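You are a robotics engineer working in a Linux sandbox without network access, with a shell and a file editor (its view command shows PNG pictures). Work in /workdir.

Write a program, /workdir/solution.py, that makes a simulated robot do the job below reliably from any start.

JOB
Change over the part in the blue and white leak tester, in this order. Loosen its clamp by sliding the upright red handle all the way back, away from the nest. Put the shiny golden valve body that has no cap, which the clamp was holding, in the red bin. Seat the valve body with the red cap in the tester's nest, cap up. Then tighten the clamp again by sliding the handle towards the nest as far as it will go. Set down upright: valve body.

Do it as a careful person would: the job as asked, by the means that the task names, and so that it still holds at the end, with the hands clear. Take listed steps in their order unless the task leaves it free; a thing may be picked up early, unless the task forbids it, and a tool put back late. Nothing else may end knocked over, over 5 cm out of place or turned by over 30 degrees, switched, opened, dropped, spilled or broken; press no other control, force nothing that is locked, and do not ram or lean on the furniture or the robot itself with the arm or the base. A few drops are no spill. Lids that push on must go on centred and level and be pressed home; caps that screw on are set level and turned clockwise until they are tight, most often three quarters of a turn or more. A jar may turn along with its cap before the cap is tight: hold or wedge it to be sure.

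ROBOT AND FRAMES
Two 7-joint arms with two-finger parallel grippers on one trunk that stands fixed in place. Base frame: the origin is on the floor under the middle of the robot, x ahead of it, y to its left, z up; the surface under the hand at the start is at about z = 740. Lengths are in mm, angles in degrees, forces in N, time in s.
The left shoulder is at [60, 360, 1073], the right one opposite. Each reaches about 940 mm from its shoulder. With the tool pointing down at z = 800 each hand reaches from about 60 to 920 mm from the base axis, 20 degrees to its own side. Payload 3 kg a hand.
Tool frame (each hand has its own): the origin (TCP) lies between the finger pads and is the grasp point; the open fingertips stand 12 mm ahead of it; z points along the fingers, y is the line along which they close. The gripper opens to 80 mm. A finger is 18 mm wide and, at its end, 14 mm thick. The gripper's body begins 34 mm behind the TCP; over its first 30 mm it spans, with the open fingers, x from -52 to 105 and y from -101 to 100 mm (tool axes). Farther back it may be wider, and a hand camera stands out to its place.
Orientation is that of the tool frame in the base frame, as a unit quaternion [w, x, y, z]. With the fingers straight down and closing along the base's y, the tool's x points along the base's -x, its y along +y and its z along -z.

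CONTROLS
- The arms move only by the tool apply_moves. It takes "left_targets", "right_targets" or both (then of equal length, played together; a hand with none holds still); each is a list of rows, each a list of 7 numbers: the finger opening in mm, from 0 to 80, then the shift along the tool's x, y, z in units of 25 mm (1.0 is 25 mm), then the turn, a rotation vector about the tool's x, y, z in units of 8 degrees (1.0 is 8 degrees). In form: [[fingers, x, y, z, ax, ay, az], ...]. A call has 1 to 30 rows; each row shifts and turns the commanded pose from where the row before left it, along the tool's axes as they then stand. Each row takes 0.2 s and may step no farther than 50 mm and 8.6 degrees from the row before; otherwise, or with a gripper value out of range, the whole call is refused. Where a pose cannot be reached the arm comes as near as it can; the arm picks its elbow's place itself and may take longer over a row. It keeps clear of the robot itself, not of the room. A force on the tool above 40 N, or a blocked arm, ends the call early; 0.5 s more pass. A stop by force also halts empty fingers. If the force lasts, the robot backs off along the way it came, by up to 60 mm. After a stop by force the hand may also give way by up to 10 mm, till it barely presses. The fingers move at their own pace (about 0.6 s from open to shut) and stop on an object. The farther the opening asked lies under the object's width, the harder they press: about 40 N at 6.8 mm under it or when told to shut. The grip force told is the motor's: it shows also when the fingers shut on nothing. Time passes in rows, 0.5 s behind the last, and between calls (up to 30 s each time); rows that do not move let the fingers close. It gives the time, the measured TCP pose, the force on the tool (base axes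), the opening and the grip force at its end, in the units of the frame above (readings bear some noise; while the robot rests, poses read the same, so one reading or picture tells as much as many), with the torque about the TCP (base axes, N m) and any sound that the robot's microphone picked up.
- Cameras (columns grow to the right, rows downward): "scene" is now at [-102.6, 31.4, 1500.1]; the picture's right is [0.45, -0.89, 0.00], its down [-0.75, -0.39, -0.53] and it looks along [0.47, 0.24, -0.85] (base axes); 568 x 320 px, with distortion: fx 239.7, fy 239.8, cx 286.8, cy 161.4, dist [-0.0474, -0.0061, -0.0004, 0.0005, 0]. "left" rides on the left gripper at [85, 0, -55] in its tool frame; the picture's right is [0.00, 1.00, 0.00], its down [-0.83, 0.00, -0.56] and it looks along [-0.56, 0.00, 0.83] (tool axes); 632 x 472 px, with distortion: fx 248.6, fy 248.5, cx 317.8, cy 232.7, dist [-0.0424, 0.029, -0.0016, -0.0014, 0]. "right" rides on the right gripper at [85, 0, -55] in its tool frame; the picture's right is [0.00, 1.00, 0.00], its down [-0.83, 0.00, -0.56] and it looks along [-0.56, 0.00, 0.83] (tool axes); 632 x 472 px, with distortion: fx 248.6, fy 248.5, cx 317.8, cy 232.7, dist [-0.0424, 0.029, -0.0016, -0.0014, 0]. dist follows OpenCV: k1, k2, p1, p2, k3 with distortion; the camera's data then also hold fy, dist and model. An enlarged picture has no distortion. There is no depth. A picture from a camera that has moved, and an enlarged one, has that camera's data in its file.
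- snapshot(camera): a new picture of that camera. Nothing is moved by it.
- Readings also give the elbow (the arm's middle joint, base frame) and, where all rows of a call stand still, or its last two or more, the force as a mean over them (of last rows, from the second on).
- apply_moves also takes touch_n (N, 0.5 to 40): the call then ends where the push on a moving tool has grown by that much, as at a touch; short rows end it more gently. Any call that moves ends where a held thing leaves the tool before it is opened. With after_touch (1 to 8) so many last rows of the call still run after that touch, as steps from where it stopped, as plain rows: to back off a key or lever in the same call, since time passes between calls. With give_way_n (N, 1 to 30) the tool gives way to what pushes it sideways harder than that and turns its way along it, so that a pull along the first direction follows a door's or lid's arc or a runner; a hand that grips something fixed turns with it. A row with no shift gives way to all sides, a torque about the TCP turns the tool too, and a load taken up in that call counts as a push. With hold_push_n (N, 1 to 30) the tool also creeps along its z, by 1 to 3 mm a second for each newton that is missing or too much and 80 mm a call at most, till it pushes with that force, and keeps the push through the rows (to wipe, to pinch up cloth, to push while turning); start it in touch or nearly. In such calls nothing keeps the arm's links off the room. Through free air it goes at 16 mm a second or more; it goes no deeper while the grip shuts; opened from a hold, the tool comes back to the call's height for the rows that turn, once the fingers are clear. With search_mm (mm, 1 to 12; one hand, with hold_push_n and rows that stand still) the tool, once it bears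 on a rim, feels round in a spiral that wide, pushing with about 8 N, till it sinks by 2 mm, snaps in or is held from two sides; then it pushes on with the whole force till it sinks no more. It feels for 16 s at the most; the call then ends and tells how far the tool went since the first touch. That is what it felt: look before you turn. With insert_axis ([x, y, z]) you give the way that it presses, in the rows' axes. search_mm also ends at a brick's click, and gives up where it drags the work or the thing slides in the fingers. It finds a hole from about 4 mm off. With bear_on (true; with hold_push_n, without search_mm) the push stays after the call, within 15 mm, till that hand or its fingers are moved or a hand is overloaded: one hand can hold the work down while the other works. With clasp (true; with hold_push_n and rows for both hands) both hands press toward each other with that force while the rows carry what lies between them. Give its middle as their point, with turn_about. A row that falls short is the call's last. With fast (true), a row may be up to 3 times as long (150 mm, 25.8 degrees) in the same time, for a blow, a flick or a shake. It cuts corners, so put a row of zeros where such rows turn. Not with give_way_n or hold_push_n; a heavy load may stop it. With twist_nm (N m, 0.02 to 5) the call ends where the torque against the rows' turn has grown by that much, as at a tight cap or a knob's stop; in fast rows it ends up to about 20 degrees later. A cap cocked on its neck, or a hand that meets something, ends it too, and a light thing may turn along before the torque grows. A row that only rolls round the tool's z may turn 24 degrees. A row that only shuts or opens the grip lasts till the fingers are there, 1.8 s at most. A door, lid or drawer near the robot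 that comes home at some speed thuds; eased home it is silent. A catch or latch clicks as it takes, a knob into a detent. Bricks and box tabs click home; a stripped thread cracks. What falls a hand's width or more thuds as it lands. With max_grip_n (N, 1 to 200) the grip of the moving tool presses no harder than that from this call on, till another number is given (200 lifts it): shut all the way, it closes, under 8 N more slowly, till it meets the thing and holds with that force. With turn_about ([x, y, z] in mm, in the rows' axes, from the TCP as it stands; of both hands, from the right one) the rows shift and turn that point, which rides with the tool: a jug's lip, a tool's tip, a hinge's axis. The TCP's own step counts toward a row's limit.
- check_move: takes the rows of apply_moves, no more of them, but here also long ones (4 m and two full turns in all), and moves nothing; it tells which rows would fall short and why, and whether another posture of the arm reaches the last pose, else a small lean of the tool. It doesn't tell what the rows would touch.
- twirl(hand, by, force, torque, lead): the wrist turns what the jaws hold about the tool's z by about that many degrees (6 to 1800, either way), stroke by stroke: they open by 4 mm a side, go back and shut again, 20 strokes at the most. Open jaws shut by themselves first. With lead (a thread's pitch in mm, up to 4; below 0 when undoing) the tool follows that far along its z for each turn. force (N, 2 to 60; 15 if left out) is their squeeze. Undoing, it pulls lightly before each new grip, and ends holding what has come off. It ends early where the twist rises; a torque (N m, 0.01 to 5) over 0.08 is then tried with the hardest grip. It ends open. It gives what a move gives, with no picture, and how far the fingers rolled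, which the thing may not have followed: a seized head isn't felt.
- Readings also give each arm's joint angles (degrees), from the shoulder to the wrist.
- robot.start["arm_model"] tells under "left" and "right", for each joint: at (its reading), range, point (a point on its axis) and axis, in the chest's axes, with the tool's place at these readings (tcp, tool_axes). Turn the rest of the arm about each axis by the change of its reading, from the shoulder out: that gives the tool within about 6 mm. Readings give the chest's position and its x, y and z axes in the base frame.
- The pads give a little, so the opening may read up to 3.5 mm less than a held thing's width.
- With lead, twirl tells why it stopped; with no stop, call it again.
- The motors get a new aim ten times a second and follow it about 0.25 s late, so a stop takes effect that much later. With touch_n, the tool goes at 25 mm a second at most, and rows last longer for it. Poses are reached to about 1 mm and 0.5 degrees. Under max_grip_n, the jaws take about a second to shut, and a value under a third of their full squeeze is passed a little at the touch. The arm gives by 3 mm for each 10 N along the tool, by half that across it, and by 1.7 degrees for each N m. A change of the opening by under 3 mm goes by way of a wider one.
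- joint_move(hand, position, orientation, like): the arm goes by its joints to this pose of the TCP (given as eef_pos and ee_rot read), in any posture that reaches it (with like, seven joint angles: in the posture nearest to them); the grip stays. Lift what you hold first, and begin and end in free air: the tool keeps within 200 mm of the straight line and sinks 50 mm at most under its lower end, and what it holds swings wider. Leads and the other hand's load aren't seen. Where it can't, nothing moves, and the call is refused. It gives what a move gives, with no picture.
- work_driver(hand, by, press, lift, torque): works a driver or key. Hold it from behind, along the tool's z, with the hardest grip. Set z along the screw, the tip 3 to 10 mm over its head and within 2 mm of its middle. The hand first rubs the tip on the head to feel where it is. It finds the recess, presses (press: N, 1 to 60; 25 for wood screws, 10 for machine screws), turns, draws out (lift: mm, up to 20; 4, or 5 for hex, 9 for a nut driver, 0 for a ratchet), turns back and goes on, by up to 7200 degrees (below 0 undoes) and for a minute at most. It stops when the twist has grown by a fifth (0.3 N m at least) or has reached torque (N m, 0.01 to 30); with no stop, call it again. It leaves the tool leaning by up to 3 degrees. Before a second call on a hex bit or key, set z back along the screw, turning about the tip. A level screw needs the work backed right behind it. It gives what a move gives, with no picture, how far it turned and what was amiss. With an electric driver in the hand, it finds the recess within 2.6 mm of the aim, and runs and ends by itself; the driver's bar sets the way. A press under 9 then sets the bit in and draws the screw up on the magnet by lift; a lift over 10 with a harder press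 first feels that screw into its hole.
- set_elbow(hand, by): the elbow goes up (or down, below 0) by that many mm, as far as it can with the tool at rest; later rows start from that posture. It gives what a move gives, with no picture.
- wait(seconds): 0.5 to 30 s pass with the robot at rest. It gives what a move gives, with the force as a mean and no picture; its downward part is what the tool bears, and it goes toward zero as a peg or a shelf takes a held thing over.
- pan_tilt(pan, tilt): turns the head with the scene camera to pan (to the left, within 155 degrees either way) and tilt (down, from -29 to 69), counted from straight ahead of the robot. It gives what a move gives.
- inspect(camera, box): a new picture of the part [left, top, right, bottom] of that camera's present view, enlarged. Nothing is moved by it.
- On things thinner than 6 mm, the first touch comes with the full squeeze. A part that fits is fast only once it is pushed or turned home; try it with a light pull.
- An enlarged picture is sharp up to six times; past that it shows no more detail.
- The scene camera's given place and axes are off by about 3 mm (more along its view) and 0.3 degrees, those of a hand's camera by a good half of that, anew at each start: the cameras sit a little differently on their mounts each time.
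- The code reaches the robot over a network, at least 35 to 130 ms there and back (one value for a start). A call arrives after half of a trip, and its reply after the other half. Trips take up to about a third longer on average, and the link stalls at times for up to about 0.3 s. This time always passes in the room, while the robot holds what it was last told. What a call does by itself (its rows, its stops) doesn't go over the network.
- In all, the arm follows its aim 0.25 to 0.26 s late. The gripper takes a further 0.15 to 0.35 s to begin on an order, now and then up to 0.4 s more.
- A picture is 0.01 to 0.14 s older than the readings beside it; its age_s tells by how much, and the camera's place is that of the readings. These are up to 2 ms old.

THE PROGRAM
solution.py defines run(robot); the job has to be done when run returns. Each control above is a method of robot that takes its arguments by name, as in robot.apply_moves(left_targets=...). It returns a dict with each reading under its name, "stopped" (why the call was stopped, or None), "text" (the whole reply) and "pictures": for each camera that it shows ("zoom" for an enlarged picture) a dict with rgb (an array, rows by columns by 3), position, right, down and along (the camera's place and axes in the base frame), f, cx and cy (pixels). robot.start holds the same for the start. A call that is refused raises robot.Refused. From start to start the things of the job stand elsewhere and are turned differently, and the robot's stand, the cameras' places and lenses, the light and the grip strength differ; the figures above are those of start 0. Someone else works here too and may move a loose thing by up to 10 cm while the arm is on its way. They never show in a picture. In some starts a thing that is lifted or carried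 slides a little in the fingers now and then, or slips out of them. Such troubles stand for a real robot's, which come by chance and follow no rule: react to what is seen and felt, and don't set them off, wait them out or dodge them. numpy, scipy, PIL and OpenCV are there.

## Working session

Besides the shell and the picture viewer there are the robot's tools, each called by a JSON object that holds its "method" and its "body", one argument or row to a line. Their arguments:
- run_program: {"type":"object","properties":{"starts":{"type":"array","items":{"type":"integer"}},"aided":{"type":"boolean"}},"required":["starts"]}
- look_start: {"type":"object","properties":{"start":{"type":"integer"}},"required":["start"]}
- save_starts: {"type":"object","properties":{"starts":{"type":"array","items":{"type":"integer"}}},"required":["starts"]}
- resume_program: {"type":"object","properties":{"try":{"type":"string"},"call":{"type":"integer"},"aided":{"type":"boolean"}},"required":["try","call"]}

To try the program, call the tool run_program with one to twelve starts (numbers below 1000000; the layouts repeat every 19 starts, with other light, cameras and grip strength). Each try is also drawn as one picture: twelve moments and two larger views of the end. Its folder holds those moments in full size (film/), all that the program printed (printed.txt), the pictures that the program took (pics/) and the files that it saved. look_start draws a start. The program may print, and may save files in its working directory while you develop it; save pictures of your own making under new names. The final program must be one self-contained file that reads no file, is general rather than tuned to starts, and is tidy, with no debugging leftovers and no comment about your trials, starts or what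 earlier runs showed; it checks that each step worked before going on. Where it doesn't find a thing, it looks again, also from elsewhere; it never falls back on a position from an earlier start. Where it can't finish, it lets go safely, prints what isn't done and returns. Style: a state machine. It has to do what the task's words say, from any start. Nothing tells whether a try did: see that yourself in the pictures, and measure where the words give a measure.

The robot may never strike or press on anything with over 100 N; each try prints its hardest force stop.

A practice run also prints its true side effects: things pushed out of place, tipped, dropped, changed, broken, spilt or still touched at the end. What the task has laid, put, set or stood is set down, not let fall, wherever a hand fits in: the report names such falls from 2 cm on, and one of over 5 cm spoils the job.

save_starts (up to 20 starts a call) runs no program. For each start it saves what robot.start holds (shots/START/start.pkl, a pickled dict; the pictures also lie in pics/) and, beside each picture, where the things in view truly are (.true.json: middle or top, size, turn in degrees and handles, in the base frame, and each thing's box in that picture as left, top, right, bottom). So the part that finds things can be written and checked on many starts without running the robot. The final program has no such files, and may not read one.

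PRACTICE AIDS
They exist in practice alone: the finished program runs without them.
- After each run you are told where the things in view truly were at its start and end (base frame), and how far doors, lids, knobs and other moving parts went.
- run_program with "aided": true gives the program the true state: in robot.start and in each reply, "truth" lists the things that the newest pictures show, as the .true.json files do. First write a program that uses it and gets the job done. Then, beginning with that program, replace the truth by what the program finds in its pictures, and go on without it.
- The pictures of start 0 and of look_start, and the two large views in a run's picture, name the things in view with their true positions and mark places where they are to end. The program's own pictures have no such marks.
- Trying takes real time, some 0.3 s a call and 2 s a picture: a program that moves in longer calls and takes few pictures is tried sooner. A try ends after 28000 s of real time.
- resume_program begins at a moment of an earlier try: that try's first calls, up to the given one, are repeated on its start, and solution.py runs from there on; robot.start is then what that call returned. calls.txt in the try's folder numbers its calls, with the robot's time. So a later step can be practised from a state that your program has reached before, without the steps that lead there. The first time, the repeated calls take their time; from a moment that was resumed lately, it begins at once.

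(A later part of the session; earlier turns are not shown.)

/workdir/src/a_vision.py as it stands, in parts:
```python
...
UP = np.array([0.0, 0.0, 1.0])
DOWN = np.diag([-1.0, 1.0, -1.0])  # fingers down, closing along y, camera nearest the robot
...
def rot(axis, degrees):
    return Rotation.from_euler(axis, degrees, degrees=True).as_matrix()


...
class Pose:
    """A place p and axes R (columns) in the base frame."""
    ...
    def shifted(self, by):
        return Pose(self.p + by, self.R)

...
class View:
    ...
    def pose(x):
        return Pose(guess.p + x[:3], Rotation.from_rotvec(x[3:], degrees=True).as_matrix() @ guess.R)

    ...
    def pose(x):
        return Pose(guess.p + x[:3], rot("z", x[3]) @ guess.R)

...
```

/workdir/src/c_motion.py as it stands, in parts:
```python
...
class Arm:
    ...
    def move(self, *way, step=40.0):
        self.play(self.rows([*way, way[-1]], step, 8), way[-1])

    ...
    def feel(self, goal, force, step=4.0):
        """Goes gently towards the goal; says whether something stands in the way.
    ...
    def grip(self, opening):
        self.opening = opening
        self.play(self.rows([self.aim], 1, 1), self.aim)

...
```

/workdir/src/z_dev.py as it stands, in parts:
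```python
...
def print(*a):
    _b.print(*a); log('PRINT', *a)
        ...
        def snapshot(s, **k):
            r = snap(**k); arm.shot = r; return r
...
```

```bash
cd /workdir && cat src/z_dev.py src/x_resume.py src/y_drop.py; ls runs | tail -30; sed -n 20,50p runs/024_start52/calls.txt | cut -c1-260; cat runs/024_start52/printed.txt
```

```text
# ---- development logging
import pickle as _pickle, builtins as _b, time as _time
_log = open('log.txt', 'w'); _shots = []; _clock = [0.0]; _state = ['']
def _f(v):
    if isinstance(v, Pose):
        return '(%s yaw %.1f tilt %.1f)' % (np.round(v.p, 1), heading(v.R[:, 0]), v.tilt)
    if isinstance(v, (tuple, list)): return '[' + ', '.join(map(_f, v)) + ']'
    if isinstance(v, (float, np.floating)): return '%.2f' % v
    return str(v)
def log(*a): _b.print('%6.1f' % _clock[0], *map(_f, a), file=_log, flush=True)
def print(*a):
    _b.print(*a); log('PRINT', *a)
def _wrap(owner, name, after):
    f = getattr(owner, name) if owner else globals()[name]
    def g(*a, **k):
        r = f(*a, **k); after(r, *a, **k); return r
    setattr(owner, name, g) if owner else globals().__setitem__(name, g)
def _read(r, arm, reply):
    _clock[0] = reply['clock']; arm.last = reply
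_wrap(Arm, 'read', _read)
_wrap(Arm, 'play', lambda r, arm, rows, goal, **k: log('   ', arm.hand[0], len(rows), 'to', np.round(goal.p, 1), 'yaw %.0f lean %.0f' % (yaw_of(goal), lean_of(goal)), 'err', np.round(arm.pose.p - goal.p, 1), 'w', arm.width, 'F', arm.last[arm.hand + '_wrist_force'], 'TOUCH' if r else '', arm.last.get('sound', '')))
_n_looks = [0]
def _looked(v, arm):
    _n_looks[0] += 1; log("    look", _n_looks[0], np.round(np.median(arm.mount_errors, 0), 1) if arm.mount_errors else None)
_wrap(Arm, "look", _looked)
_wrap(None, 'fit_valve', lambda r, views, shape, c: log('    fit_valve', len(views), 'capped' if shape is CAPPED_VALVE else 'bare', r))
_wrap(None, 'fit_tester', lambda r, *a: log('    tester', r))
_wrap(None, 'find_bin', lambda r, *a: log('    bin', r))
_fp = fit_pose
def fit_pose(views, shape, guess, leeway, *a):
    r = _fp(views, shape, guess, leeway, *a)
    if (shape is BARE_VALVE or shape is CAPPED_VALVE) and leeway[0] < 10: log('    valve fit', r, 'moved', np.round(r[0].p - guess.p, 1))
    return r
_wrap(Changeover, 'choose_grasp', lambda r, c: log('    chose', r, c.arm.hand, *( (c.grasp.opening, 'pick yaw %.0f lean %.0f' % (yaw_of(c.valve * c.grasp.pose), lean_of(c.valve * c.grasp.pose)), 'target', c.target, 'put yaw %.0f lean %.0f' % (yaw_of(c.target * c.grasp.pose), lean_of(c.target * c.grasp.pose))) if r else ())))
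def _staged(name):
    f = getattr(Changeover, name)
    def g(self):
        _state[0] = name; log(name.upper(), 'valve', self.valve); t = _time.process_time()
        try: return f(self)
        finally: log('    cpu %.1f' % (_time.process_time() - t))
    setattr(Changeover, name, g)
for _n in 'survey loosen find plan take carry set_down put_back tighten'.split(): _staged(_n)

_look0 = Arm.look
def _look(arm):
    snap = arm.robot.snapshot
    class R:
        def __getattr__(s, n): return getattr(rob, n)
        def snapshot(s, **k):
            r = snap(**k); arm.shot = r; return r
    rob = arm.robot; arm.robot = R()
    try: v = _look0(arm)
    finally: arm.robot = rob
    return v
Arm.look = _look
def _truth(c):
    name = 'cracked valve body' if c.shape is BARE_VALVE else 'capped valve body'
    t = [t for t in c.arm.shot.get('truth', []) if t['name'] == name]
    return t[0] if t else None
_lal = Changeover.measure_load
def _measure_load(c, **k):
    before = c.held; v = _lal(c, **k); t = _truth(c)
    log('    LOAD', 'SLID' if angle(c.held.R[:,2], before.R[:,2]) > 0.15 else 'same', v.tool * c.held, 'true', t and (t['centre'], t['yaw'], t['tilt']))
    return v
Changeover.measure_load = _measure_load
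_ex = Changeover.examine
def _examine(c, place):
    v = _ex(c, place); t = _truth(c)
    log('    EXAMINED', v, 'true', t and (t['centre'], t['yaw'], t['tilt']))
    return v
Changeover.examine = _examine


# ---- development: go on from a moment after the clamp was opened
def _survey(c):
    t = {t['name']: t for t in c.robot.start.get('truth', [])}
    c.tester = Pose(NEST, np.eye(3)); c.slide = 0.0; c.arm = c.left
    c.measure_tester(); c.map_bench(); c.done |= set(STEPS[:2]); c.shape = CAPPED_VALVE
    return State.FIND
Changeover.survey = _survey
_init1 = Arm.__init__
def _ainit(arm, robot, hand):
    if 'arm_model' not in robot.start: robot.start['arm_model'] = {h: {'point': [[60, y, 0]]} for h, y in (('left', 360), ('right', -360))}
    if hand not in robot.start.get('pictures', {}): robot.start.setdefault('pictures', {}).update(robot.snapshot(camera=hand)['pictures'])
    _init1(arm, robot, hand)
Arm.__init__ = _ainit


# ---- development: one injected drop
_inj = {}
_init0 = Changeover.__init__
def _init(c, robot):
    _init0(c, robot)
    rng = np.random.default_rng(int(abs(robot.start['pictures']['left']['position'][0] * 1000 + robot.start['right_eef_pos'][1] * 77)))
    _inj.update(c=c, bare=WHICH == 'bare' or WHICH == 'any' and rng.random() < 0.5, row=int(rng.integers(*ROWS)), done=False)
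Changeover.__init__ = _init
_play0 = Arm.play
def _play(arm, rows, goal, **k):
    c = _inj['c']
    if not _inj['done'] and c.held is not None and arm.opening == 0 and (c.shape is BARE_VALVE) == _inj['bare'] and _state[0] in ('carry', 'set_down'):
        if _inj['row'] < len(rows):
            _inj['done'] = True; n = _inj['row']
            r = arm.robot.apply_moves(**{arm.hand + '_targets': rows[:n] + [[45.0] + rows[n][1:], [45.0, 0, 0, 0, 0, 0, 0]]})
            r = arm.robot.apply_moves(**{arm.hand + '_targets': [[0.0, 0, 0, 0, 0, 0, 0]]})
            arm.read(r); arm.aim = arm.pose
            print('INJECTED DROP', 'bare' if _inj['bare'] else 'capped', np.round(arm.pose.p))
            raise Trouble('the held thing left the tool')
        _inj['row'] -= len(rows)
    return _play0(arm, rows, goal, **k)
Arm.play = _play
020_start41
020_start42
020_start43
020_start44
020_start45
020_start46
021_start33
021_start34
021_start35
021_start38
022_start33
023_start21
023_start22
023_start35
023_start38
023_start39
023_start40
024_start47
024_start48
024_start49
024_start50
024_start51
024_start52
024_start53
024_start54
024_start55
024_start56
024_start57
024_start58
025_start52
20 31.5 s snapshot
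21 33.5 s apply_moves
22 33.7 s snapshot
23 34.3 s check_move
24 36.9 s apply_moves
25 37.1 s snapshot
26 38.2 s apply_moves
27 40.9 s apply_moves
28 41.9 s apply_moves
29 43.2 s apply_moves
30 43.3 s snapshot
31 45.0 s apply_moves
32 45.1 s snapshot
33 48.8 s apply_moves
34 49.0 s snapshot
35 50.1 s apply_moves
36 53.3 s apply_moves
37 54.3 s apply_moves
38 56.4 s apply_moves
39 57.5 s apply_moves
40 58.7 s apply_moves
41 61.0 s apply_moves
42 63.6 s apply_moves
43 63.8 s snapshot
44 65.8 s apply_moves
45 66.0 s snapshot
46 68.8 s apply_moves
47 68.9 s snapshot
48 70.4 s apply_moves
49 70.5 s snapshot
50 70.9 s check_move
GRASP: the fingers missed the valve body
The old valve body lies in the red bin, where the hand has no room to stand it upright.
Not done: put the old valve body in the red bin
```

```bash
cd /workdir && cat > solution.py <<'EOF'
import numpy as np
from scipy.spatial.transform import Rotation
def show(robot, tag):
    r = robot.wait(seconds=0.5)
    s = robot.snapshot(camera='left')
    w,x,y,z = r['left_ee_rot']
    R = Rotation.from_quat([x,y,z,w]).as_matrix()
    t = [t for t in s.get('truth', []) if 'cracked' in t['name']]
    print(tag, r['left_eef_pos'], 'toolz', np.round(R[:,2],3), 'w', r['left_width'], 'F', r['left_wrist_force'], 'T', r['left_torque'])
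    for e in t: print('   ', {k: v for k, v in e.items() if k not in ('box',)})
    return r
def run(robot):
    r = show(robot, 'start')
    robot.apply_moves(left_targets=[[r['left_width'] + 14, 0,0,0,0,0,0]])
    for i in range(3): show(robot, 'opened')
EOF
```

```text
(no output)
```

{"method": "resume_program", "body": {
  "try": "024_start52",
  "call": 39,
  "aided": true
}}

```text
start 52: the program ran to its end; ended at 64 s after 9 calls; force stops 0; side effects: none; picture: runs/026_start52/film.png
truly, at the start (base frame, mm): tester clamp middle [740.0, 45.0, 811.0], slid to 27.0 (shut 0.0, open 35.0); cracked valve body middle [740.0, 135.0, 795.0], turned -90.0 degrees; scrap bin middle [524.0, -37.0, 770.0], turned 9.0 degrees; capped valve body middle [400.0, 80.0, 767.0], turned -90.0 degrees; leak tester nest top [740.0, 135.0, 768.0], turned -90.0 degrees; press lever middle [812.0, -240.0, 1095.0], turned to -0.0 degrees (shut 0.0, open 100.0); press ram middle [800.0, -190.0, 966.0], slid to 0.0 (shut 0.0, open 42.0); marking punch middle [800.0, -190.0, 867.0], slid to -0.0 (shut 0.0, open 5.0); rework bin middle [530.0, -250.0, 770.0], turned -88.0 degrees; deburring brush middle [870.0, -430.0, 883.0], turned to 0.0 degrees (shut 0.0, open 360.0); brush switch middle [747.0, -430.0, 780.0], turned to -30.0 degrees (shut -30.0, open 30.0); finished parts tray middle [555.0, 200.0, 750.0], turned -90.0 degrees; brass valve blank middle [595.0, 400.0, 771.0], turned -88.0 degrees; sponge middle [530.0, -430.0, 756.0]; red dust cap middle [400.0, 74.0, 791.0], turned -90.0 degrees; brass valve blank middle [525.0, 470.0, 771.0], turned -96.0 degrees
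truly, at the end (base frame, mm): tester clamp middle [740.0, 18.0, 811.0], slid to -0.0 (shut 0.0, open 35.0); cracked valve body middle [554.0, -34.0, 768.0], turned -89.0 degrees; scrap bin middle [527.0, -37.0, 770.0], turned 9.0 degrees; capped valve body middle [400.0, 80.0, 767.0], turned -90.0 degrees; leak tester nest top [740.0, 135.0, 768.0], turned -90.0 degrees; red dust cap middle [400.0, 74.0, 791.0], turned -90.0 degrees; rework bin middle [530.0, -250.0, 770.0], turned -88.0 degrees; finished parts tray middle [555.0, 200.0, 750.0], turned -90.0 degrees; small spray bottle trigger middle [295.0, -670.0, 920.0], turned to -0.0 degrees (shut 0.0, open 20.0); test button middle [850.0, 30.0, 897.0], slid to -0.0 (shut 0.0, open 4.0); small spray bottle middle [300.0, -640.0, 852.0], turned 80.0 degrees; press ram middle [800.0, -190.0, 966.0], slid to 0.0 (shut 0.0, open 42.0); air valve lever middle [850.0, 124.0, 924.0], turned to 0.0 degrees (shut 0.0, open 90.0); sponge middle [530.0, -430.0, 756.0]; oil jug middle [620.0, -615.0, 812.0], turned 10.0 degrees; brush switch middle [747.0, -430.0, 780.0], turned to -30.0 degrees (shut -30.0, open 30.0)
truly, parts that move: tester clamp slides from 0 (shut) to 35 (open) mm: 27 at the start, -0 to 27 on the way, -0 at the end; press lever turns from 0 (shut) to 100 (open) degrees: -0 at the start, -0 to -0 on the way, -0 at the end; press ram slides from 0 (shut) to 42 (open) mm: 0 at the start, 0 to 0 on the way, 0 at the end; marking punch slides from 0 (shut) to 5 (open) mm: -0 at the start, -0 to -0 on the way, -0 at the end; deburring brush turns from 0 (shut) to 360 (open) degrees: 0 at the start, 0 to 0 on the way, 0 at the end; brush switch turns from -30 (shut) to 30 (open) degrees: -30 at the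 start, -30 to -30 on the way, -30 at the end; small spray bottle trigger turns from 0 (shut) to 20 (open) degrees: -0 at the start, -0 to -0 on the way, -0 at the end; test button slides from 0 (shut) to 4 (open) mm: -0 at the start, -0 to -0 on the way, -0 at the end
start [529.3, -41.3, 803.8] toolz [-0.03   0.014 -0.999] w 17.8 F [-0.2, 0.3, -2.3] T [-0.02, -0.02, -0.03]
    {'name': 'cracked valve body', 'centre': [526.0, -35.0, 772.0], 'size': [54.0, 43.0, 55.0], 'yaw': -88.0, 'tilt': 2, 'foot_top_z': [743.0, 800.0]}
opened [529.3, -41.3, 803.7] toolz [-0.03   0.014 -0.999] w 31.4 F [-0.1, -0.8, 0.0] T [-0.01, 0.03, 0.0]
    {'name': 'cracked valve body', 'centre': [554.0, -34.0, 768.0], 'size': [54.0, 43.0, 55.0], 'yaw': -89.0, 'tilt': 60, 'foot_top_z': [736.0, 800.0]}
opened [529.3, -41.3, 803.7] toolz [-0.03   0.014 -0.999] w 31.4 F [-0.2, -0.4, 0.9] T [0.01, 0.04, -0.03]
    {'name': 'cracked valve body', 'centre': [554.0, -34.0, 768.0], 'size': [54.0, 43.0, 55.0], 'yaw': -89.0, 'tilt': 60, 'foot_top_z': [736.0, 800.0]}
opened [529.3, -41.3, 803.7] toolz [-0.03   0.014 -0.999] w 31.4 F [0.2, -0.1, 0.3] T [0.04, 0.0, 0.02]
    {'name': 'cracked valve body', 'centre': [554.0, -34.0, 768.0], 'size': [54.0, 43.0, 55.0], 'yaw': -89.0, 'tilt': 60, 'foot_top_z': [736.0, 800.0]}
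```

```bash
cd /workdir && cat exp_tilt.py; for d in runs/020_start4[1-6] runs/023_start*; do echo == $d; grep -h -E "LOAD|SET_DOWN|TOUCH" $d/log.txt | cut -c1-170 | head -16; done 2>/dev/null | head -120
```

```text
def tv(c,name='cracked valve body'):
    r=c.robot.snapshot(camera=c.arm.hand)
    t=[t for t in r['truth'] if t['name']==name]
    return t[0] if t else None
def fmt(t): return None if t is None else (t['centre'],t['yaw'],t['tilt'])
def fz(c):
    r=c.robot.wait(seconds=0.6); c.arm.read(r); return r[c.arm.hand+'_mean force'] if c.arm.hand+'_mean force' in r else r[c.arm.hand+'_wrist_force']
def run(robot):
    c=Changeover(robot)
    c.survey();c.loosen();c.find();c.plan();c.take()
    arm=c.arm
    spot=c.terrain().open_spots()[0]
    up=Pose(spot+VALVE_RADIUS*UP,c.tester.R@SEATED.R)
    _t=c.targets
    c.targets=lambda terrain:[t for t in _t(terrain) if t[0]>=300]
    print('spot',spot,'grasp',c.grasp.pose.tilt)
    for roll,press in [(0,0),(3,0),(-3,0),(5,0),(-5,0),(7,0),(-7,0),(7,6),(-7,6),(10,0),(-10,0),(14,0),(-14,0)]:
        c.target=Pose(up.p,up.R@rot('x',roll))
        way=c.carry_way(arm.aim,c.tool_for_target(),c.held)
        if arm.aim.distance(way[-1])>150:
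            arm.arrive(way[0],step=15);arm.arrive(*way[1:],step=25)
        else: arm.move(arm.aim.shifted(15*UP),step=10)
        arm.move(c.tool_for_target().shifted(12*UP),step=10)
        f0=fz(c)
        arm.feel(c.tool_for_target().shifted(-10*UP),4,3)
        f1=fz(c)
        if press:
            arm.move(arm.aim.shifted(-2.5*UP),step=1)
        f2=fz(c)
        a=fmt(tv(c))
        arm.grip(31.0);b=fmt(tv(c));robot.wait(seconds=1.5);d=fmt(tv(c))
        arm.move(arm.aim.backed_off(30),step=20);robot.wait(seconds=2);t=tv(c)
        print('roll',roll,'press',press,'Fz',f0[2],f1[2],f2[2],'held',a,'open',b[2],d[2],'end',fmt(t))
        c.held=None
        if t['tilt']>12:
            c.valve=Pose(t['centre'],np.eye(3));c.let_go()
            for k in range(5):
                c.find()
                if c.valve.tilt<12:break
                c.plan();c.take();c.carry();c.set_down();print('   righting',fmt(tv(c)))
            c.valve=c.valve.levelled()
            above=(c.valve*g0.pose).backed_off(30)
        else:
            g0=c.grasp
            c.valve=Pose(np.array(t['centre'])-[0,0,6.4],rot('z',t['yaw']))
        c.grasp=g0 if abs(yaw_of(c.valve*g0.pose))<90 else [g for g in grasps(c.shape) if g.cost==0 and abs(yaw_of(c.valve*g.pose))<90][0]
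        arm.opening=31.0
        tool=c.valve*c.grasp.pose
        if arm.aim.distance(tool)>60: arm.move(*arm.way_to(tool.backed_off(30)))
        arm.move(tool.backed_off(25));arm.trim(tool.backed_off(25))
        if arm.feel(tool,3):arm.move(arm.aim.backed_off(1))
        arm.grip(0);c.held=arm.pose.inverse()*c.valve
        up=Pose(up.p,c.valve.R)
== runs/020_start41
  21.0     l 19 to [741.1 -84.2 849.7] yaw 0 lean 25 err [ 0.3 11.  -0.6] w 21.80 F [0.20, 2.60, 0.10] TOUCH 
  22.8     l 6 to [741.1 -84.2 849.7] yaw 0 lean 25 err [ 0.3 11.  -0.6] w 21.80 F [0.00, 3.80, 0.60] TOUCH 
  39.3     l 8 to [739.2  78.8 821.9] yaw -1 lean 15 err [-0.7  0.1  2. ] w 30.10 F [0.80, -0.20, 0.10] TOUCH 
  40.4     l 1 to [739.2  78.8 821.9] yaw -1 lean 15 err [ 0.2 -0.1  2. ] w 30.10 F [0.00, -0.10, -0.50] TOUCH 
  42.5     LOAD same ([740.5  84.5 789.7] yaw -89.5 tilt 0.1) true None
  44.2     LOAD same ([741.6  84.  842.5] yaw -89.0 tilt 0.1) true None
  47.5     LOAD same ([607.8 -79.1 842.4] yaw -90.2 tilt 0.5) true None
  47.5 SET_DOWN valve ([740.5  84.7 789.1] yaw -90.6 tilt 0.0)
  54.9     l 16 to [606.4 -82.6 770. ] yaw -1 lean 15 err [ 0.1 -0.6 30.5] w 17.70 F [0.00, 0.30, -2.20] TOUCH 
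  55.9     l 11 to [606.4 -82.6 770. ] yaw -1 lean 15 err [ 0.3 -0.2 30.6] w 17.70 F [0.50, 0.10, -2.40] TOUCH 
  79.3     LOAD same ([400.7  29.1 761.2] yaw -91.4 tilt 0.0) true None
  81.4     LOAD same ([400.3  28.6 841.3] yaw -91.6 tilt 0.1) true None
  85.3     LOAD same ([737.5  82.3 840.9] yaw -90.1 tilt 0.0) true None
  85.3 SET_DOWN valve ([401.   29.7 760.8] yaw -89.8 tilt 0.0)
  91.6     l 16 to [739.4  77.9 792.5] yaw 2 lean 0 err [ 0.6  0.7 30.4] w 24.60 F [0.30, -0.30, -2.40] TOUCH 
  92.9     l 11 to [739.4  77.9 792.5] yaw 2 lean 0 err [ 0.3  0.7 30.4] w 24.60 F [-0.90, -0.40, -2.50] TOUCH 
== runs/020_start42
  25.2     l 19 to [740.1 -34.1 850.9] yaw 0 lean 25 err [-0.6 10.9 -0.3] w 22.00 F [-1.60, 2.90, 0.00] TOUCH 
  26.9     l 6 to [740.1 -34.1 850.9] yaw 0 lean 25 err [-0.6 10.9 -0.3] w 22.00 F [-0.50, 0.40, -0.40] TOUCH 
  43.3     LOAD same ([739.8 134.9 789.7] yaw -91.6 tilt 0.0) true None
  45.0     LOAD same ([739.2 135.1 843.5] yaw -91.3 tilt 0.0) true None
  51.0     LOAD same ([ 365.1 -241.2  839.9] yaw -92.5 tilt 0.5) true None
  51.0 SET_DOWN valve ([740.4 135.1 788.9] yaw -89.7 tilt 0.0)
  58.5     l 16 to [ 364.9 -245.6  770.7] yaw 5 lean 0 err [-0.5 -0.7 30.3] w 17.20 F [1.20, 0.40, -2.80] TOUCH 
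  59.6     l 11 to [ 364.9 -245.6  770.7] yaw 5 lean 0 err [-0.6 -0.2 30.3] w 17.20 F [0.00, 0.40, -1.70] TOUCH 
  83.7     LOAD same ([400.8  79.6 760.7] yaw -90.9 tilt 0.1) true None
 100.5     LOAD same ([398.9  72.8 760.7] yaw -92.9 tilt 0.1) true None
 102.6     LOAD same ([398.6  73.2 843.8] yaw -92.8 tilt 0.1) true None
 106.8     LOAD same ([738.7 133.9 844.3] yaw -90.0 tilt 0.1) true None
 106.8 SET_DOWN valve ([399.3  73.1 760.1] yaw -91.7 tilt 0.0)
 113.3     l 16 to [740.9 127.9 795.4] yaw 2 lean 0 err [ 0.2 -0.1 28.9] w 24.60 F [-0.30, -0.20, -2.80] TOUCH 
 114.4     l 10 to [740.9 127.9 795.4] yaw 2 lean 0 err [-0.2 -0.1 28.9] w 24.60 F [0.90, 0.30, -2.80] TOUCH 
 135.4     l 23 to [739.9  21.1 850.8] yaw 0 lean 25 err [  0.8 -11.6   0.6] w 21.80 F [-0.30, -0.50, 0.60] TOUCH 
== runs/020_start43
  22.2     l 19 to [739.9 -33.8 849.7] yaw -0 lean 25 err [-0.8 10.5 -0.1] w 22.20 F [-1.60, 1.30, 1.30] TOUCH 
  23.7     l 6 to [739.9 -33.8 849.7] yaw -0 lean 25 err [-0.8 10.5 -0.1] w 22.20 F [-4.30, 2.30, 0.10] TOUCH 
  40.3     l 8 to [740.7 128.8 820.4] yaw -0 lean 0 err [ 1.7 -0.   1.8] w 30.40 F [-0.20, 0.00, 0.70] TOUCH 
  41.4     l 1 to [740.7 128.8 820.4] yaw -0 lean 0 err [ 1.2 -0.   1.9] w 30.40 F [-0.20, -0.20, 0.20] TOUCH 
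  44.5     LOAD same ([740.4 134.5 789. ] yaw -91.0 tilt 0.0) true None
  46.2     LOAD same ([740.2 134.9 842.3] yaw -91.2 tilt 0.0) true None
  50.9     LOAD same ([431.4 -76.8 843.3] yaw -90.6 tilt 0.4) true None
  50.9 SET_DOWN valve ([740.7 134.8 788.4] yaw -90.1 tilt 0.0)
  57.6     l 16 to [434.4 -83.1 769.5] yaw 1 lean 0 err [-0.1 -0.8 30.3] w 17.80 F [0.20, -0.20, -2.30] TOUCH 
  58.5     l 11 to [434.4 -83.1 769.5] yaw 1 lean 0 err [ 0.  -0.8 30.3] w 17.80 F [0.00, -0.10, -3.10] TOUCH 
  82.1     LOAD same ([401.   78.4 760.5] yaw -91.6 tilt 0.0) true None
  84.2     LOAD same ([401.6  78.3 843.2] yaw -91.5 tilt 0.0) true None
  88.4     LOAD same ([739.6 133.8 843.6] yaw -89.6 tilt 0.2) true None
  88.4 SET_DOWN valve ([401.3  79.7 759.9] yaw -90.0 tilt 0.0)
  94.0     l 16 to [740.5 128.  794.1] yaw 1 lean 0 err [ 0.5  0.2 29.7] w 24.50 F [0.20, -0.40, -3.30] TOUCH 
  95.1     l 10 to [740.5 128.  794.1] yaw 1 lean 0 err [-0.   0.3 29.6] w 24.50 F [0.90, 0.60, -3.00] TOUCH 
== runs/020_start44
  22.1     l 19 to [740.5 -33.  849.3] yaw 0 lean 25 err [-0.6  9.7  0.2] w 21.90 F [0.40, 0.00, 0.70] TOUCH 
  23.7     l 5 to [740.5 -33.  849.3] yaw 0 lean 25 err [-0.6  9.7  0.2] w 21.90 F [-1.00, 3.30, -0.70] TOUCH 
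  39.5     l 8 to [740.9 128.8 819.7] yaw -0 lean 0 err [ 0.2 -0.2  2.5] w 30.20 F [0.60, 0.00, -0.80] TOUCH 
  40.5     l 1 to [740.9 128.8 819.7] yaw -0 lean 0 err [ 0.2 -0.3  2.4] w 30.20 F [0.80, 0.00, 1.10] TOUCH 
  42.8     LOAD same ([740.1 134.6 788.9] yaw -91.6 tilt 0.1) true None
  44.6     LOAD same ([740.1 134.6 842.1] yaw -91.4 tilt 0.0) true None
  49.8     LOAD same ([330.4 -53.3 841.7] yaw -89.5 tilt 0.3) true None
  49.8 SET_DOWN valve ([740.9 134.8 787.7] yaw -90.1 tilt 0.0)
  56.5     l 16 to [331.9 -59.4 769.1] yaw 1 lean 0 err [ 0.   0.2 30. ] w 17.70 F [0.00, -0.80, -3.10] TOUCH 
  57.5     l 11 to [331.9 -59.4 769.1] yaw 1 lean 0 err [ 0.1  0.2 30. ] w 17.70 F [0.90, -0.20, -2.90] TOUCH 
  80.8     l 7 to [401.4  74.1 795.1] yaw 0 lean 0 err [ 1.2 -0.4 -0.7] w 36.90 F [-1.00, 0.30, 0.70] TOUCH 
  82.8     LOAD same ([401.   80.3 760.1] yaw -91.6 tilt 0.0) true None
  85.2     LOAD same ([400.9  80.8 843.4] yaw -91.9 tilt 0.0) true None
  89.4     LOAD same ([739.6 136.4 841.7] yaw -90.1 tilt 0.3) true None
  89.4 SET_DOWN valve ([401.4  80.1 759.6] yaw -89.8 tilt 0.0)
  94.9     l 16 to [740.5 129.  792.7] yaw 3 lean 0 err [-0.2 -0.4 30.7] w 24.40 F [0.10, 1.10, -2.40] TOUCH 
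== runs/020_start45
  24.7     l 19 to [740.4 -83.2 849.5] yaw 0 lean 25 err [-1.4 10.2 -1. ] w 21.90 F [-0.80, 0.20, 0.70] TOUCH 
  26.3     l 6 to [740.4 -83.2 849.5] yaw 0 lean 25 err [-1.4 10.2 -1. ] w 21.90 F [-0.60, 0.10, 0.20] TOUCH 
  42.5     l 8 to [739.6  79.1 821.7] yaw -0 lean 15 err [-0.3 -0.7  2.2] w 31.20 F [-0.30, 0.30, 0.00] TOUCH 
  43.6     l 1 to [739.6  79.1 821.7] yaw -0 lean 15 err [-0.8  0.3  2.1] w 31.20 F [0.00, 0.00, -0.40] TOUCH 
  44.8     l 1 to [739.6  79.1 821.7] yaw -0 lean 15 err [-0.3  0.1  2.3] w 31.20 F [0.10, -0.30, 0.00] TOUCH 
  47.0     LOAD same ([740.2  85.1 789.4] yaw -90.8 tilt 0.0) true None
  48.9     LOAD same ([741.1  85.2 842.8] yaw -90.5 tilt 0.1) true None
  53.7     LOAD same ([ 357.4 -101.3  842.7] yaw -90.3 tilt 0.1) true None
  53.7 SET_DOWN valve ([741.   85.1 788.9] yaw -90.4 tilt 0.0)
  61.5     l 16 to [ 357.1 -106.8  770.5] yaw 1 lean 15 err [-0.1 -0.1 30.5] w 17.80 F [-0.70, -0.50, -2.40] TOUCH 
  62.6     l 11 to [ 357.1 -106.8  770.5] yaw 1 lean 15 err [-0.3  0.1 30.5] w 17.80 F [-0.10, 0.20, -2.30] TOUCH 
  87.4     LOAD same ([401.   31.3 761.1] yaw -89.7 tilt 0.0) true None
  89.6     LOAD same ([400.5  30.9 843.1] yaw -88.1 tilt 0.1) true None
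  93.7     LOAD same ([738.3  84.6 844.3] yaw -89.6 tilt 0.0) true None
  93.7 SET_DOWN valve ([401.   30.1 760.4] yaw -89.9 tilt 0.0)
 100.5     l 16 to [739.6  78.9 793.7] yaw -0 lean 0 err [ 0.3 -0.8 30.2] w 24.70 F [0.70, 0.30, -2.50] TOUCH 
== runs/020_start46
  22.3     l 19 to [790.  -33.8 849.8] yaw -0 lean 25 err [ 0.7 10.6  0.2] w 21.70 F [-0.70, 2.30, 0.90] TOUCH 
  24.2     l 6 to [790.  -33.8 849.8] yaw -0 lean 25 err [ 0.6 10.6  0.2] w 21.70 F [1.40, 1.50, -0.60] TOUCH 
  40.7     l 8 to [789.5 129.2 821.1] yaw -1 lean 15 err [ 0.5 -0.7  3.1] w 30.50 F [0.30, 0.50, 0.10] TOUCH 
  41.8     l 1 to [789.5 129.2 821.1] yaw -1 lean 15 err [-0.3 -0.7  2.9] w 30.40 F [0.10, 0.10, 0.50] TOUCH 
  44.1     LOAD same ([790.2 134.9 789. ] yaw -91.5 tilt 0.1) true None
  45.9     LOAD same ([791.6 134.4 843.5] yaw -90.8 tilt 0.0) true None
  49.8     LOAD same ([653.3 -76.6 843.6] yaw -90.4 tilt 0.3) true None
  49.8 SET_DOWN valve ([790.9 135.2 788.3] yaw -91.2 tilt 0.0)
  56.7     l 16 to [650.8 -83.3 771.2] yaw 0 lean 15 err [-0.5 -0.3 29.9] w 17.60 F [-0.40, -0.70, -2.50] TOUCH 
  57.8     l 10 to [650.8 -83.3 771.2] yaw 0 lean 15 err [-0.9 -0.6 29.8] w 17.60 F [-0.50, -1.60, -2.50] TOUCH 
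  82.4     LOAD same ([451.5  80.4 760.5] yaw -90.9 tilt 0.1) true None
  84.6     LOAD same ([451.3  79.9 844.8] yaw -90.4 tilt 0.0) true None
  88.7     LOAD same ([790.2 132.7 844.4] yaw -89.4 tilt 0.2) true None
  88.7 SET_DOWN valve ([452.   80.2 760.3] yaw -90.6 tilt 0.0)
  95.6     l 16 to [789.6 128.4 797.1] yaw -0 lean 15 err [ 0.5 -0.9 29.5] w 24.50 F [0.20, 0.30, -1.70] TOUCH 
  96.7     l 10 to [789.6 128.4 797.1] yaw -0 lean 15 err [ 0.3 -0.9 29.5] w 24.50 F [0.10, -0.30, -2.10] TOUCH 
== runs/023_start21
  20.2     l 19 to [740.5 -33.1 849.7] yaw 0 lean 25 err [ 0.1 10.1  0.4] w 21.50 F [1.00, 2.50, 1.80] TOUCH 
  21.9     l 6 to [740.5 -33.1 849.7] yaw 0 lean 25 err [ 0.1 10.1  0.4] w 21.50 F [0.20, 2.20, -0.40] TOUCH 
  38.4     LOAD same ([740.3 135.4 789.6] yaw -90.9 tilt 0.1) true [[740.00, 135.00, 795.00], -90.00, 0]
  56.5     l 8 to [741.2 120.2 821.4] yaw 1 lean 0 err [0.5 1.1 3. ] w 30.70 F [-0.30, 0.00, 0.50] TOUCH 
  57.5     l 1 to [741.2 120.2 821.4] yaw 1 lean 0 err [0.2 0.1 3.1] w 30.80 F [0.50, 0.30, -0.70] TOUCH 
  58.5     l 1 to [741.2 120.2 821.4] yaw 1 lean 0 err [0.4 0.1 3.1] w 30.80 F [0.30, 0.20, 0.30] TOUCH 
  60.6     LOAD same ([741.  125.5 790. ] yaw -88.2 tilt 0.0) true [[740.00, 125.00, 796.00], -90.00, 4]
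  62.3     LOAD same ([740.3 126.5 842.6] yaw -88.6 tilt 0.2) true [[739.00, 126.00, 849.00], -90.00, 2]
  67.2     LOAD same ([344.1 -50.6 842.8] yaw -90.8 tilt 0.2) true [[344.00, -50.00, 848.00], -91.00, 3]
  67.2 SET_DOWN valve ([741.1 126.2 789.4] yaw -88.8 tilt 0.0)
  73.5     l 16 to [346.2 -55.7 770.6] yaw 0 lean 0 err [ 0.6 -1.  30.8] w 17.20 F [-0.30, -0.40, -3.30] TOUCH 
  74.5     l 11 to [346.2 -55.7 770.6] yaw 0 lean 0 err [ 0.8 -1.2 30.9] w 17.20 F [0.10, -0.40, -2.40] TOUCH 
  97.1     LOAD same ([401.4  80.  760.8] yaw -91.9 tilt 0.0) true [[400.00, 80.00, 767.00], -90.00, 0]
  99.1     LOAD same ([400.9  80.  843.1] yaw -91.6 tilt 0.1) true [[400.00, 80.00, 849.00], -90.00, 0]
 103.2     LOAD same ([739.7 133.5 842.9] yaw -89.6 tilt 0.1) true [[739.00, 133.00, 849.00], -88.00, 0]
 103.2 SET_DOWN valve ([401.5  80.1 759.9] yaw -90.1 tilt 0.0)
== runs/023_start22
```

```bash
cd /workdir && cat > probe.py <<'EOF'
import numpy as np
from scipy.spatial.transform import Rotation
def show(robot, tag):
    r = robot.wait(seconds=0.5)
    s = robot.snapshot(camera='left')
    w,x,y,z = r['left_ee_rot']
    R = Rotation.from_quat([x,y,z,w]).as_matrix()
    t = [t for t in s.get('truth', []) if 'cracked' in t['name']]
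    print(tag, r['left_eef_pos'], 'toolz', np.round(R[:,2],3), 'w', r['left_width'], 'F', r['left_wrist_force'], 'T', r['left_torque'], [(e['centre'], e['tilt'], e['foot_top_z']) for e in t])
    return r
EOF
cat probe.py > solution.py; cat >> solution.py <<'EOF'
def run(robot):
    r = show(robot, 'start')
    print(r['text'])
    for i in range(6):
        robot.apply_moves(left_targets=[[0, 0,0,0.5/25,0,0,0]])
        r = show(robot, 'lower')
        if r['left_wrist_force'][2] > 2: break
    robot.apply_moves(left_targets=[[r['left_width'] + 14, 0,0,0,0,0,0]])
    for i in range(2): show(robot, 'opened')
EOF
```

```text
(no output)
```

{"method": "resume_program", "body": {
  "try": "024_start52",
  "call": 39,
  "aided": true
}}

```text
start 52: the program ran to its end; ended at 74 s after 22 calls; force stops 0; side effects: none; picture: runs/027_start52/film.png
truly, at the start (base frame, mm): tester clamp middle [740.0, 45.0, 811.0], slid to 27.0 (shut 0.0, open 35.0); cracked valve body middle [740.0, 135.0, 795.0], turned -90.0 degrees; scrap bin middle [524.0, -37.0, 770.0], turned 9.0 degrees; capped valve body middle [400.0, 80.0, 767.0], turned -90.0 degrees; leak tester nest top [740.0, 135.0, 768.0], turned -90.0 degrees; press lever middle [812.0, -240.0, 1095.0], turned to -0.0 degrees (shut 0.0, open 100.0); press ram middle [800.0, -190.0, 966.0], slid to 0.0 (shut 0.0, open 42.0); marking punch middle [800.0, -190.0, 867.0], slid to -0.0 (shut 0.0, open 5.0); rework bin middle [530.0, -250.0, 770.0], turned -88.0 degrees; deburring brush middle [870.0, -430.0, 883.0], turned to 0.0 degrees (shut 0.0, open 360.0); brush switch middle [747.0, -430.0, 780.0], turned to -30.0 degrees (shut -30.0, open 30.0); finished parts tray middle [555.0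, 200.0, 750.0], turned -90.0 degrees; brass valve blank middle [595.0, 400.0, 771.0], turned -88.0 degrees; sponge middle [530.0, -430.0, 756.0]; red dust cap middle [400.0, 74.0, 791.0], turned -90.0 degrees; brass valve blank middle [525.0, 470.0, 771.0], turned -96.0 degrees
truly, at the end (base frame, mm): tester clamp middle [740.0, 18.0, 811.0], slid to -0.0 (shut 0.0, open 35.0); cracked valve body middle [553.0, -33.0, 768.0], turned -90.0 degrees; scrap bin middle [526.0, -37.0, 770.0], turned 9.0 degrees; capped valve body middle [400.0, 80.0, 767.0], turned -90.0 degrees; leak tester nest top [740.0, 135.0, 768.0], turned -90.0 degrees; red dust cap middle [400.0, 74.0, 791.0], turned -90.0 degrees; rework bin middle [530.0, -250.0, 770.0], turned -88.0 degrees; finished parts tray middle [555.0, 200.0, 750.0], turned -90.0 degrees; small spray bottle trigger middle [295.0, -670.0, 920.0], turned to -0.0 degrees (shut 0.0, open 20.0); test button middle [850.0, 30.0, 897.0], slid to -0.0 (shut 0.0, open 4.0); small spray bottle middle [300.0, -640.0, 852.0], turned 80.0 degrees; press ram middle [800.0, -190.0, 966.0], slid to 0.0 (shut 0.0, open 42.0); air valve lever middle [850.0, 124.0, 924.0], turned to 0.0 degrees (shut 0.0, open 90.0); sponge middle [530.0, -430.0, 756.0]; oil jug middle [620.0, -615.0, 812.0], turned 10.0 degrees; brass valve blank middle [595.0, 400.0, 771.0], turned -88.0 degrees
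truly, parts that move: tester clamp slides from 0 (shut) to 35 (open) mm: 27 at the start, -0 to 27 on the way, -0 at the end; press lever turns from 0 (shut) to 100 (open) degrees: -0 at the start, -0 to -0 on the way, -0 at the end; press ram slides from 0 (shut) to 42 (open) mm: 0 at the start, 0 to 0 on the way, 0 at the end; marking punch slides from 0 (shut) to 5 (open) mm: -0 at the start, -0 to -0 on the way, -0 at the end; deburring brush turns from 0 (shut) to 360 (open) degrees: 0 at the start, 0 to 0 on the way, 0 at the end; brush switch turns from -30 (shut) to 30 (open) degrees: -30 at the start, -30 to -30 on the way, -30 at the end; small spray bottle trigger turns from 0 (shut) to 20 (open) degrees: -0 at the start, -0 to -0 on the way, -0 at the end; test button slides from 0 (shut) to 4 (open) mm: -0 at the start, -0 to -0 on the way, -0 at the end
start [529.3, -41.3, 803.8] toolz [-0.03   0.014 -0.999] w 17.8 F [-0.2, 0.3, -2.3] T [-0.02, -0.02, -0.03] [([526.0, -35.0, 772.0], 2, [743.0, 800.0])]
clock: 58.6
left_eef_pos: [529.3, -41.3, 803.8]
left_ee_rot: [-0.015, -0.003, 1.0, 0.007]
left_wrist_force: [-0.2, 0.3, -2.3]
left_mean force: [0.13, 0.24, -2.71]
left_torque: [-0.02, -0.02, -0.03]
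left_width: 17.8
left_grip_force: 22.7
left_joint angles: [29.5, 36.0, 11.1, 109.9, -10.2, 36.8, 47.2]
left_elbow: [271.6, 221.2, 1283.0]
right_eef_pos: [397.0, -479.1, 1122.1]
right_ee_rot: [0.0, 0.0, 1.0, 0.0]
right_wrist_force: [1.0, 0.4, -0.1]
right_mean force: [0.04, -0.12, -0.14]
right_torque: [-0.01, -0.01, 0.02]
right_width: 80.4
right_grip_force: 0.0
right_joint angles: [-7.3, -36.9, -10.3, 145.3, -6.5, 71.3, -13.5]
right_elbow: [-64.4, -360.3, 1372.5]
chest position: [0.1, 0.0, 1073.1]
chest axes: [[1.0, 0.0, 0.0], [0.0, 1.0, 0.0], [0.0, 0.0, 1.0]]
head pan, tilt: [10.2, 54.6]
lower [529.2, -40.3, 803.8] toolz [-0.028  0.012 -1.   ] w 17.8 F [0.3, -0.7, 0.6] T [-0.1, -0.01, 0.02] [([526.0, -34.0, 772.0], 2, [743.0, 800.0])]
lower [529.6, -39.9, 803.7] toolz [-0.032  0.01  -0.999] w 17.8 F [0.5, 0.0, -1.4] T [-0.04, 0.01, -0.04] [([526.0, -34.0, 772.0], 3, [743.0, 800.0])]
lower [528.8, -40.4, 803.8] toolz [-0.03  0.01 -1.  ] w 17.9 F [-0.2, 0.8, -0.8] T [-0.06, 0.0, 0.01] [([526.0, -34.0, 772.0], 2, [743.0, 800.0])]
lower [528.7, -40.5, 803.8] toolz [-0.032  0.01  -0.999] w 17.8 F [0.2, 0.2, -0.2] T [-0.07, -0.06, -0.03] [([526.0, -34.0, 772.0], 2, [743.0, 800.0])]
lower [528.8, -40.5, 803.7] toolz [-0.03   0.008 -1.   ] w 17.9 F [-0.4, 0.7, 2.8] T [-0.1, -0.02, 0.01] [([526.0, -34.0, 771.0], 2, [743.0, 799.0])]
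opened [528.5, -40.4, 803.8] toolz [-0.032  0.012 -0.999] w 31.8 F [-0.2, -0.4, 0.8] T [-0.01, 0.01, -0.01] [([553.0, -33.0, 768.0], 60, [736.0, 800.0])]
opened [528.5, -40.4, 803.8] toolz [-0.032  0.012 -0.999] w 31.8 F [-0.6, -0.3, 0.5] T [0.02, 0.0, -0.02] [([553.0, -33.0, 768.0], 60, [736.0, 800.0])]
```

```bash
cd /workdir && cat probe.py > solution.py; cat >> solution.py <<'EOF'
def run(robot):
    r = show(robot, 'start')
    # turn about the bore to read the tilt more finely
    for a in (0.5,)*6 + (-0.5,)*12:
        robot.apply_moves(left_targets=[[0, 0,0,0,0,a/8,0]])
        r = show(robot, 'turn')
EOF
```

```text
(no output)
```

{"method": "resume_program", "body": {
  "try": "024_start52",
  "call": 32,
  "aided": true
}}

```text
start 52: the program ran to its end; ended at 84 s after 56 calls; force stops 0; side effects: cracked body is still touched; picture: runs/028_start52/film.png
truly, at the start (base frame, mm): tester clamp middle [740.0, 45.0, 811.0], slid to 27.0 (shut 0.0, open 35.0); cracked valve body middle [740.0, 135.0, 795.0], turned -90.0 degrees; scrap bin middle [524.0, -37.0, 770.0], turned 9.0 degrees; capped valve body middle [400.0, 80.0, 767.0], turned -90.0 degrees; leak tester nest top [740.0, 135.0, 768.0], turned -90.0 degrees; press lever middle [812.0, -240.0, 1095.0], turned to -0.0 degrees (shut 0.0, open 100.0); press ram middle [800.0, -190.0, 966.0], slid to 0.0 (shut 0.0, open 42.0); marking punch middle [800.0, -190.0, 867.0], slid to -0.0 (shut 0.0, open 5.0); rework bin middle [530.0, -250.0, 770.0], turned -88.0 degrees; deburring brush middle [870.0, -430.0, 883.0], turned to 0.0 degrees (shut 0.0, open 360.0); brush switch middle [747.0, -430.0, 780.0], turned to -30.0 degrees (shut -30.0, open 30.0); finished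 parts tray middle [555.0, 200.0, 750.0], turned -90.0 degrees; brass valve blank middle [595.0, 400.0, 771.0], turned -88.0 degrees; sponge middle [530.0, -430.0, 756.0]; red dust cap middle [400.0, 74.0, 791.0], turned -90.0 degrees; brass valve blank middle [525.0, 470.0, 771.0], turned -96.0 degrees
truly, at the end (base frame, mm): tester clamp middle [740.0, 18.0, 811.0], slid to -0.0 (shut 0.0, open 35.0); cracked valve body middle [741.0, 136.0, 844.0], turned -88.0 degrees; scrap bin middle [524.0, -37.0, 770.0], turned 9.0 degrees; capped valve body middle [400.0, 80.0, 767.0], turned -90.0 degrees; leak tester nest top [740.0, 135.0, 768.0], turned -90.0 degrees; air valve lever middle [850.0, 124.0, 924.0], turned to 0.0 degrees (shut 0.0, open 90.0); test button middle [850.0, 30.0, 897.0], slid to -0.0 (shut 0.0, open 4.0); finished parts tray middle [555.0, 200.0, 750.0], turned -90.0 degrees; thread plug gauge middle [890.0, 300.0, 753.0], turned -82.0 degrees; small spray bottle trigger middle [295.0, -670.0, 920.0], turned to -0.0 degrees (shut 0.0, open 20.0); brass valve blank middle [595.0, 400.0, 771.0], turned -88.0 degrees; press ram middle [800.0, -190.0, 966.0], slid to 0.0 (shut 0.0, open 42.0); small spray bottle middle [300.0, -640.0, 852.0], turned 80.0 degrees; red dust cap middle [400.0, 74.0, 791.0], turned -90.0 degrees; bench scale middle [825.0, 480.0, 749.0], turned -90.0 degrees; sponge middle [530.0, -430.0, 756.0]
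truly, parts that move: tester clamp slides from 0 (shut) to 35 (open) mm: 27 at the start, -0 to 27.7 on the way, -0 at the end; press lever turns from 0 (shut) to 100 (open) degrees: -0 at the start, -0 to -0 on the way, -0 at the end; press ram slides from 0 (shut) to 42 (open) mm: 0 at the start, 0 to 0 on the way, 0 at the end; marking punch slides from 0 (shut) to 5 (open) mm: -0 at the start, -0 to -0 on the way, -0 at the end; deburring brush turns from 0 (shut) to 360 (open) degrees: 0 at the start, 0 to 0 on the way, 0 at the end; brush switch turns from -30 (shut) to 30 (open) degrees: -30 at the start, -30 to -30 on the way, -30 at the end; air valve lever turns from 0 (shut) to 90 (open) degrees: 0 at the start, 0 to 0 on the way, 0 at the end; test button slides from 0 (shut) to 4 (open) mm: -0 at the start, -0 to -0 on the way, -0 at the end
1.   ] w 17.4 F [0.5, -0.3, -4.1] T [0.0, 0.01, -0.04] [([738.0, 136.0, 845.0], 1, [817.0, 873.0])]
turn [740.9, 130.2, 876.2] toolz [-0.032 -0.002 -0.999] w 17.4 F [-0.6, 0.3, -2.6] T [0.0, -0.03, -0.01] [([738.0, 136.0, 844.0], 2, [816.0, 872.0])]
turn [741.5, 130.1, 876.5] toolz [-0.04  -0.004 -0.999] w 17.4 F [0.6, -0.3, -2.4] T [-0.04, 0.03, 0.03] [([738.0, 136.0, 844.0], 2, [816.0, 872.0])]
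turn [742.7, 130.3, 876.2] toolz [-0.05   0.004 -0.999] w 17.4 F [0.4, 0.1, -2.3] T [-0.01, -0.03, -0.01] [([739.0, 137.0, 844.0], 3, [816.0, 873.0])]
turn [742.8, 130.4, 876.3] toolz [-0.058  0.002 -0.998] w 17.4 F [0.0, 0.1, -2.7] T [0.01, 0.0, -0.01] [([739.0, 136.0, 844.0], 3, [816.0, 873.0])]
turn [742.3, 131.6, 876.3] toolz [-0.05   0.002 -0.999] w 17.4 F [-0.6, -0.5, -3.9] T [-0.02, -0.02, 0.02] [([739.0, 138.0, 844.0], 3, [816.0, 873.0])]
turn [742.2, 131.6, 876.3] toolz [-0.042  0.004 -0.999] w 17.4 F [0.2, 0.9, -2.6] T [-0.05, 0.01, -0.02] [([739.0, 138.0, 844.0], 2, [816.0, 872.0])]
turn [742.1, 131.6, 876.4] toolz [-0.032  0.004 -0.999] w 17.4 F [1.0, 0.4, -2.7] T [0.02, 0.01, 0.02] [([739.0, 138.0, 844.0], 2, [816.0, 872.0])]
turn [741.0, 131.3, 876.5] toolz [-0.022 -0.004 -1.   ] w 17.4 F [0.8, -0.1, -2.4] T [-0.02, 0.0, 0.0] [([738.0, 137.0, 844.0], 1, [816.0, 872.0])]
turn [740.9, 131.3, 876.5] toolz [-0.014 -0.002 -1.   ] w 17.4 F [-0.1, 0.3, -2.5] T [-0.01, 0.01, 0.01] [([739.0, 137.0, 844.0], 1, [817.0, 872.0])]
turn [740.8, 131.4, 876.5] toolz [-0.006 -0.002 -1.   ] w 17.4 F [-0.7, 0.7, -2.5] T [-0.03, 0.0, -0.05] [([739.0, 137.0, 844.0], 0, [817.0, 872.0])]
turn [742.1, 130.5, 877.5] toolz [ 0.004  0.    -1.   ] w 17.4 F [0.4, 0.3, -3.1] T [-0.02, -0.01, -0.03] [([740.0, 137.0, 845.0], 0, [818.0, 873.0])]
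turn [741.3, 130.6, 876.9] toolz [ 0.012  0.002 -1.   ] w 17.4 F [0.6, 0.3, -2.7] T [-0.03, -0.03, 0.04] [([740.0, 137.0, 845.0], 1, [817.0, 872.0])]
turn [741.1, 129.8, 877.0] toolz [ 0.02   0.002 -1.   ] w 17.4 F [0.4, -0.2, -2.7] T [-0.04, -0.03, 0.0] [([740.0, 136.0, 845.0], 1, [817.0, 873.0])]
turn [741.1, 129.9, 876.8] toolz [ 0.028  0.004 -1.   ] w 17.4 F [-0.3, 0.2, -2.0] T [-0.02, 0.0, 0.02] [([740.0, 136.0, 845.0], 2, [817.0, 873.0])]
turn [742.2, 130.0, 876.9] toolz [ 0.036  0.004 -0.999] w 17.4 F [-0.3, -0.8, -2.0] T [-0.01, -0.04, 0.02] [([741.0, 136.0, 845.0], 2, [816.0, 873.0])]
turn [741.4, 130.4, 876.7] toolz [ 0.048 -0.004 -0.999] w 17.4 F [0.6, -0.4, -3.1] T [-0.03, 0.04, -0.01] [([741.0, 136.0, 844.0], 3, [816.0, 873.0])]
```

```bash
cd /workdir && cat src/a_vision.py src/b_find.py src/c_motion.py > lib3.py && cat > exp_basin.py <<'EOF'

def tv(robot):
    s = robot.snapshot(camera='left')
    t = [t for t in s.get('truth', []) if 'cracked' in t['name']]
    return t[0] if t else None
def run(robot):
    robot.start['arm_model'] = {h: {'point': [[60, y, 0]]} for h, y in (('left', 360), ('right', -360))}
    robot.start.setdefault('pictures', {}).update(robot.snapshot(camera='left')['pictures'])
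    robot.start.update({k: v for k, v in robot.wait(seconds=0.5).items() if k != 'pictures'})
    arm = Arm(robot, 'left'); arm.opening = 0
    base = Pose([524, -42, 803.8], DOWN)
    for roll in ROLLS:
        R = rot('y', roll) @ DOWN
        tool = Pose(base.p, R)
        arm.move(tool.shifted(12 * UP), step=10); arm.aim = arm.pose; arm.move(tool.shifted(8 * UP), step=10)
        arm.feel(tool.shifted(-12 * UP), 4, 3)
        lean = np.degrees(np.arcsin(-arm.pose.R[:2, 2]))
        RELEASE(arm)
        robot.wait(seconds=1.5)
        t = tv(robot)
        print('roll %.1f' % roll, 'tool lean', np.round(lean, 1), np.round(arm.pose.p, 1), 'after', t['centre'], t['tilt'])
        if t['tilt'] > 8: return
        base = Pose([t['centre'][0], t['centre'][1] - 6, 800.5], DOWN)
        arm.aim = arm.pose; arm.move(base.shifted(3 * UP)); arm.aim = arm.pose; arm.move(base)
        lean0 = np.degrees(np.arcsin(-arm.pose.R[:2, 2]))
        arm.grip(0)
        print('    regrasp lean', np.round(lean0, 1), 'tilt', tv(robot)['tilt'])
        arm.move(arm.aim.shifted(10 * UP), step=10)
def RELEASE(arm):
    arm.grip(31.0)
ROLLS = [0, -1, 1, -1.5, -2, -2.5, 1.5, -3, 2, 2.5, 3, -3.5, 3.5]
EOF
cat lib3.py exp_basin.py > solution.py
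```

```text
(no output)
```

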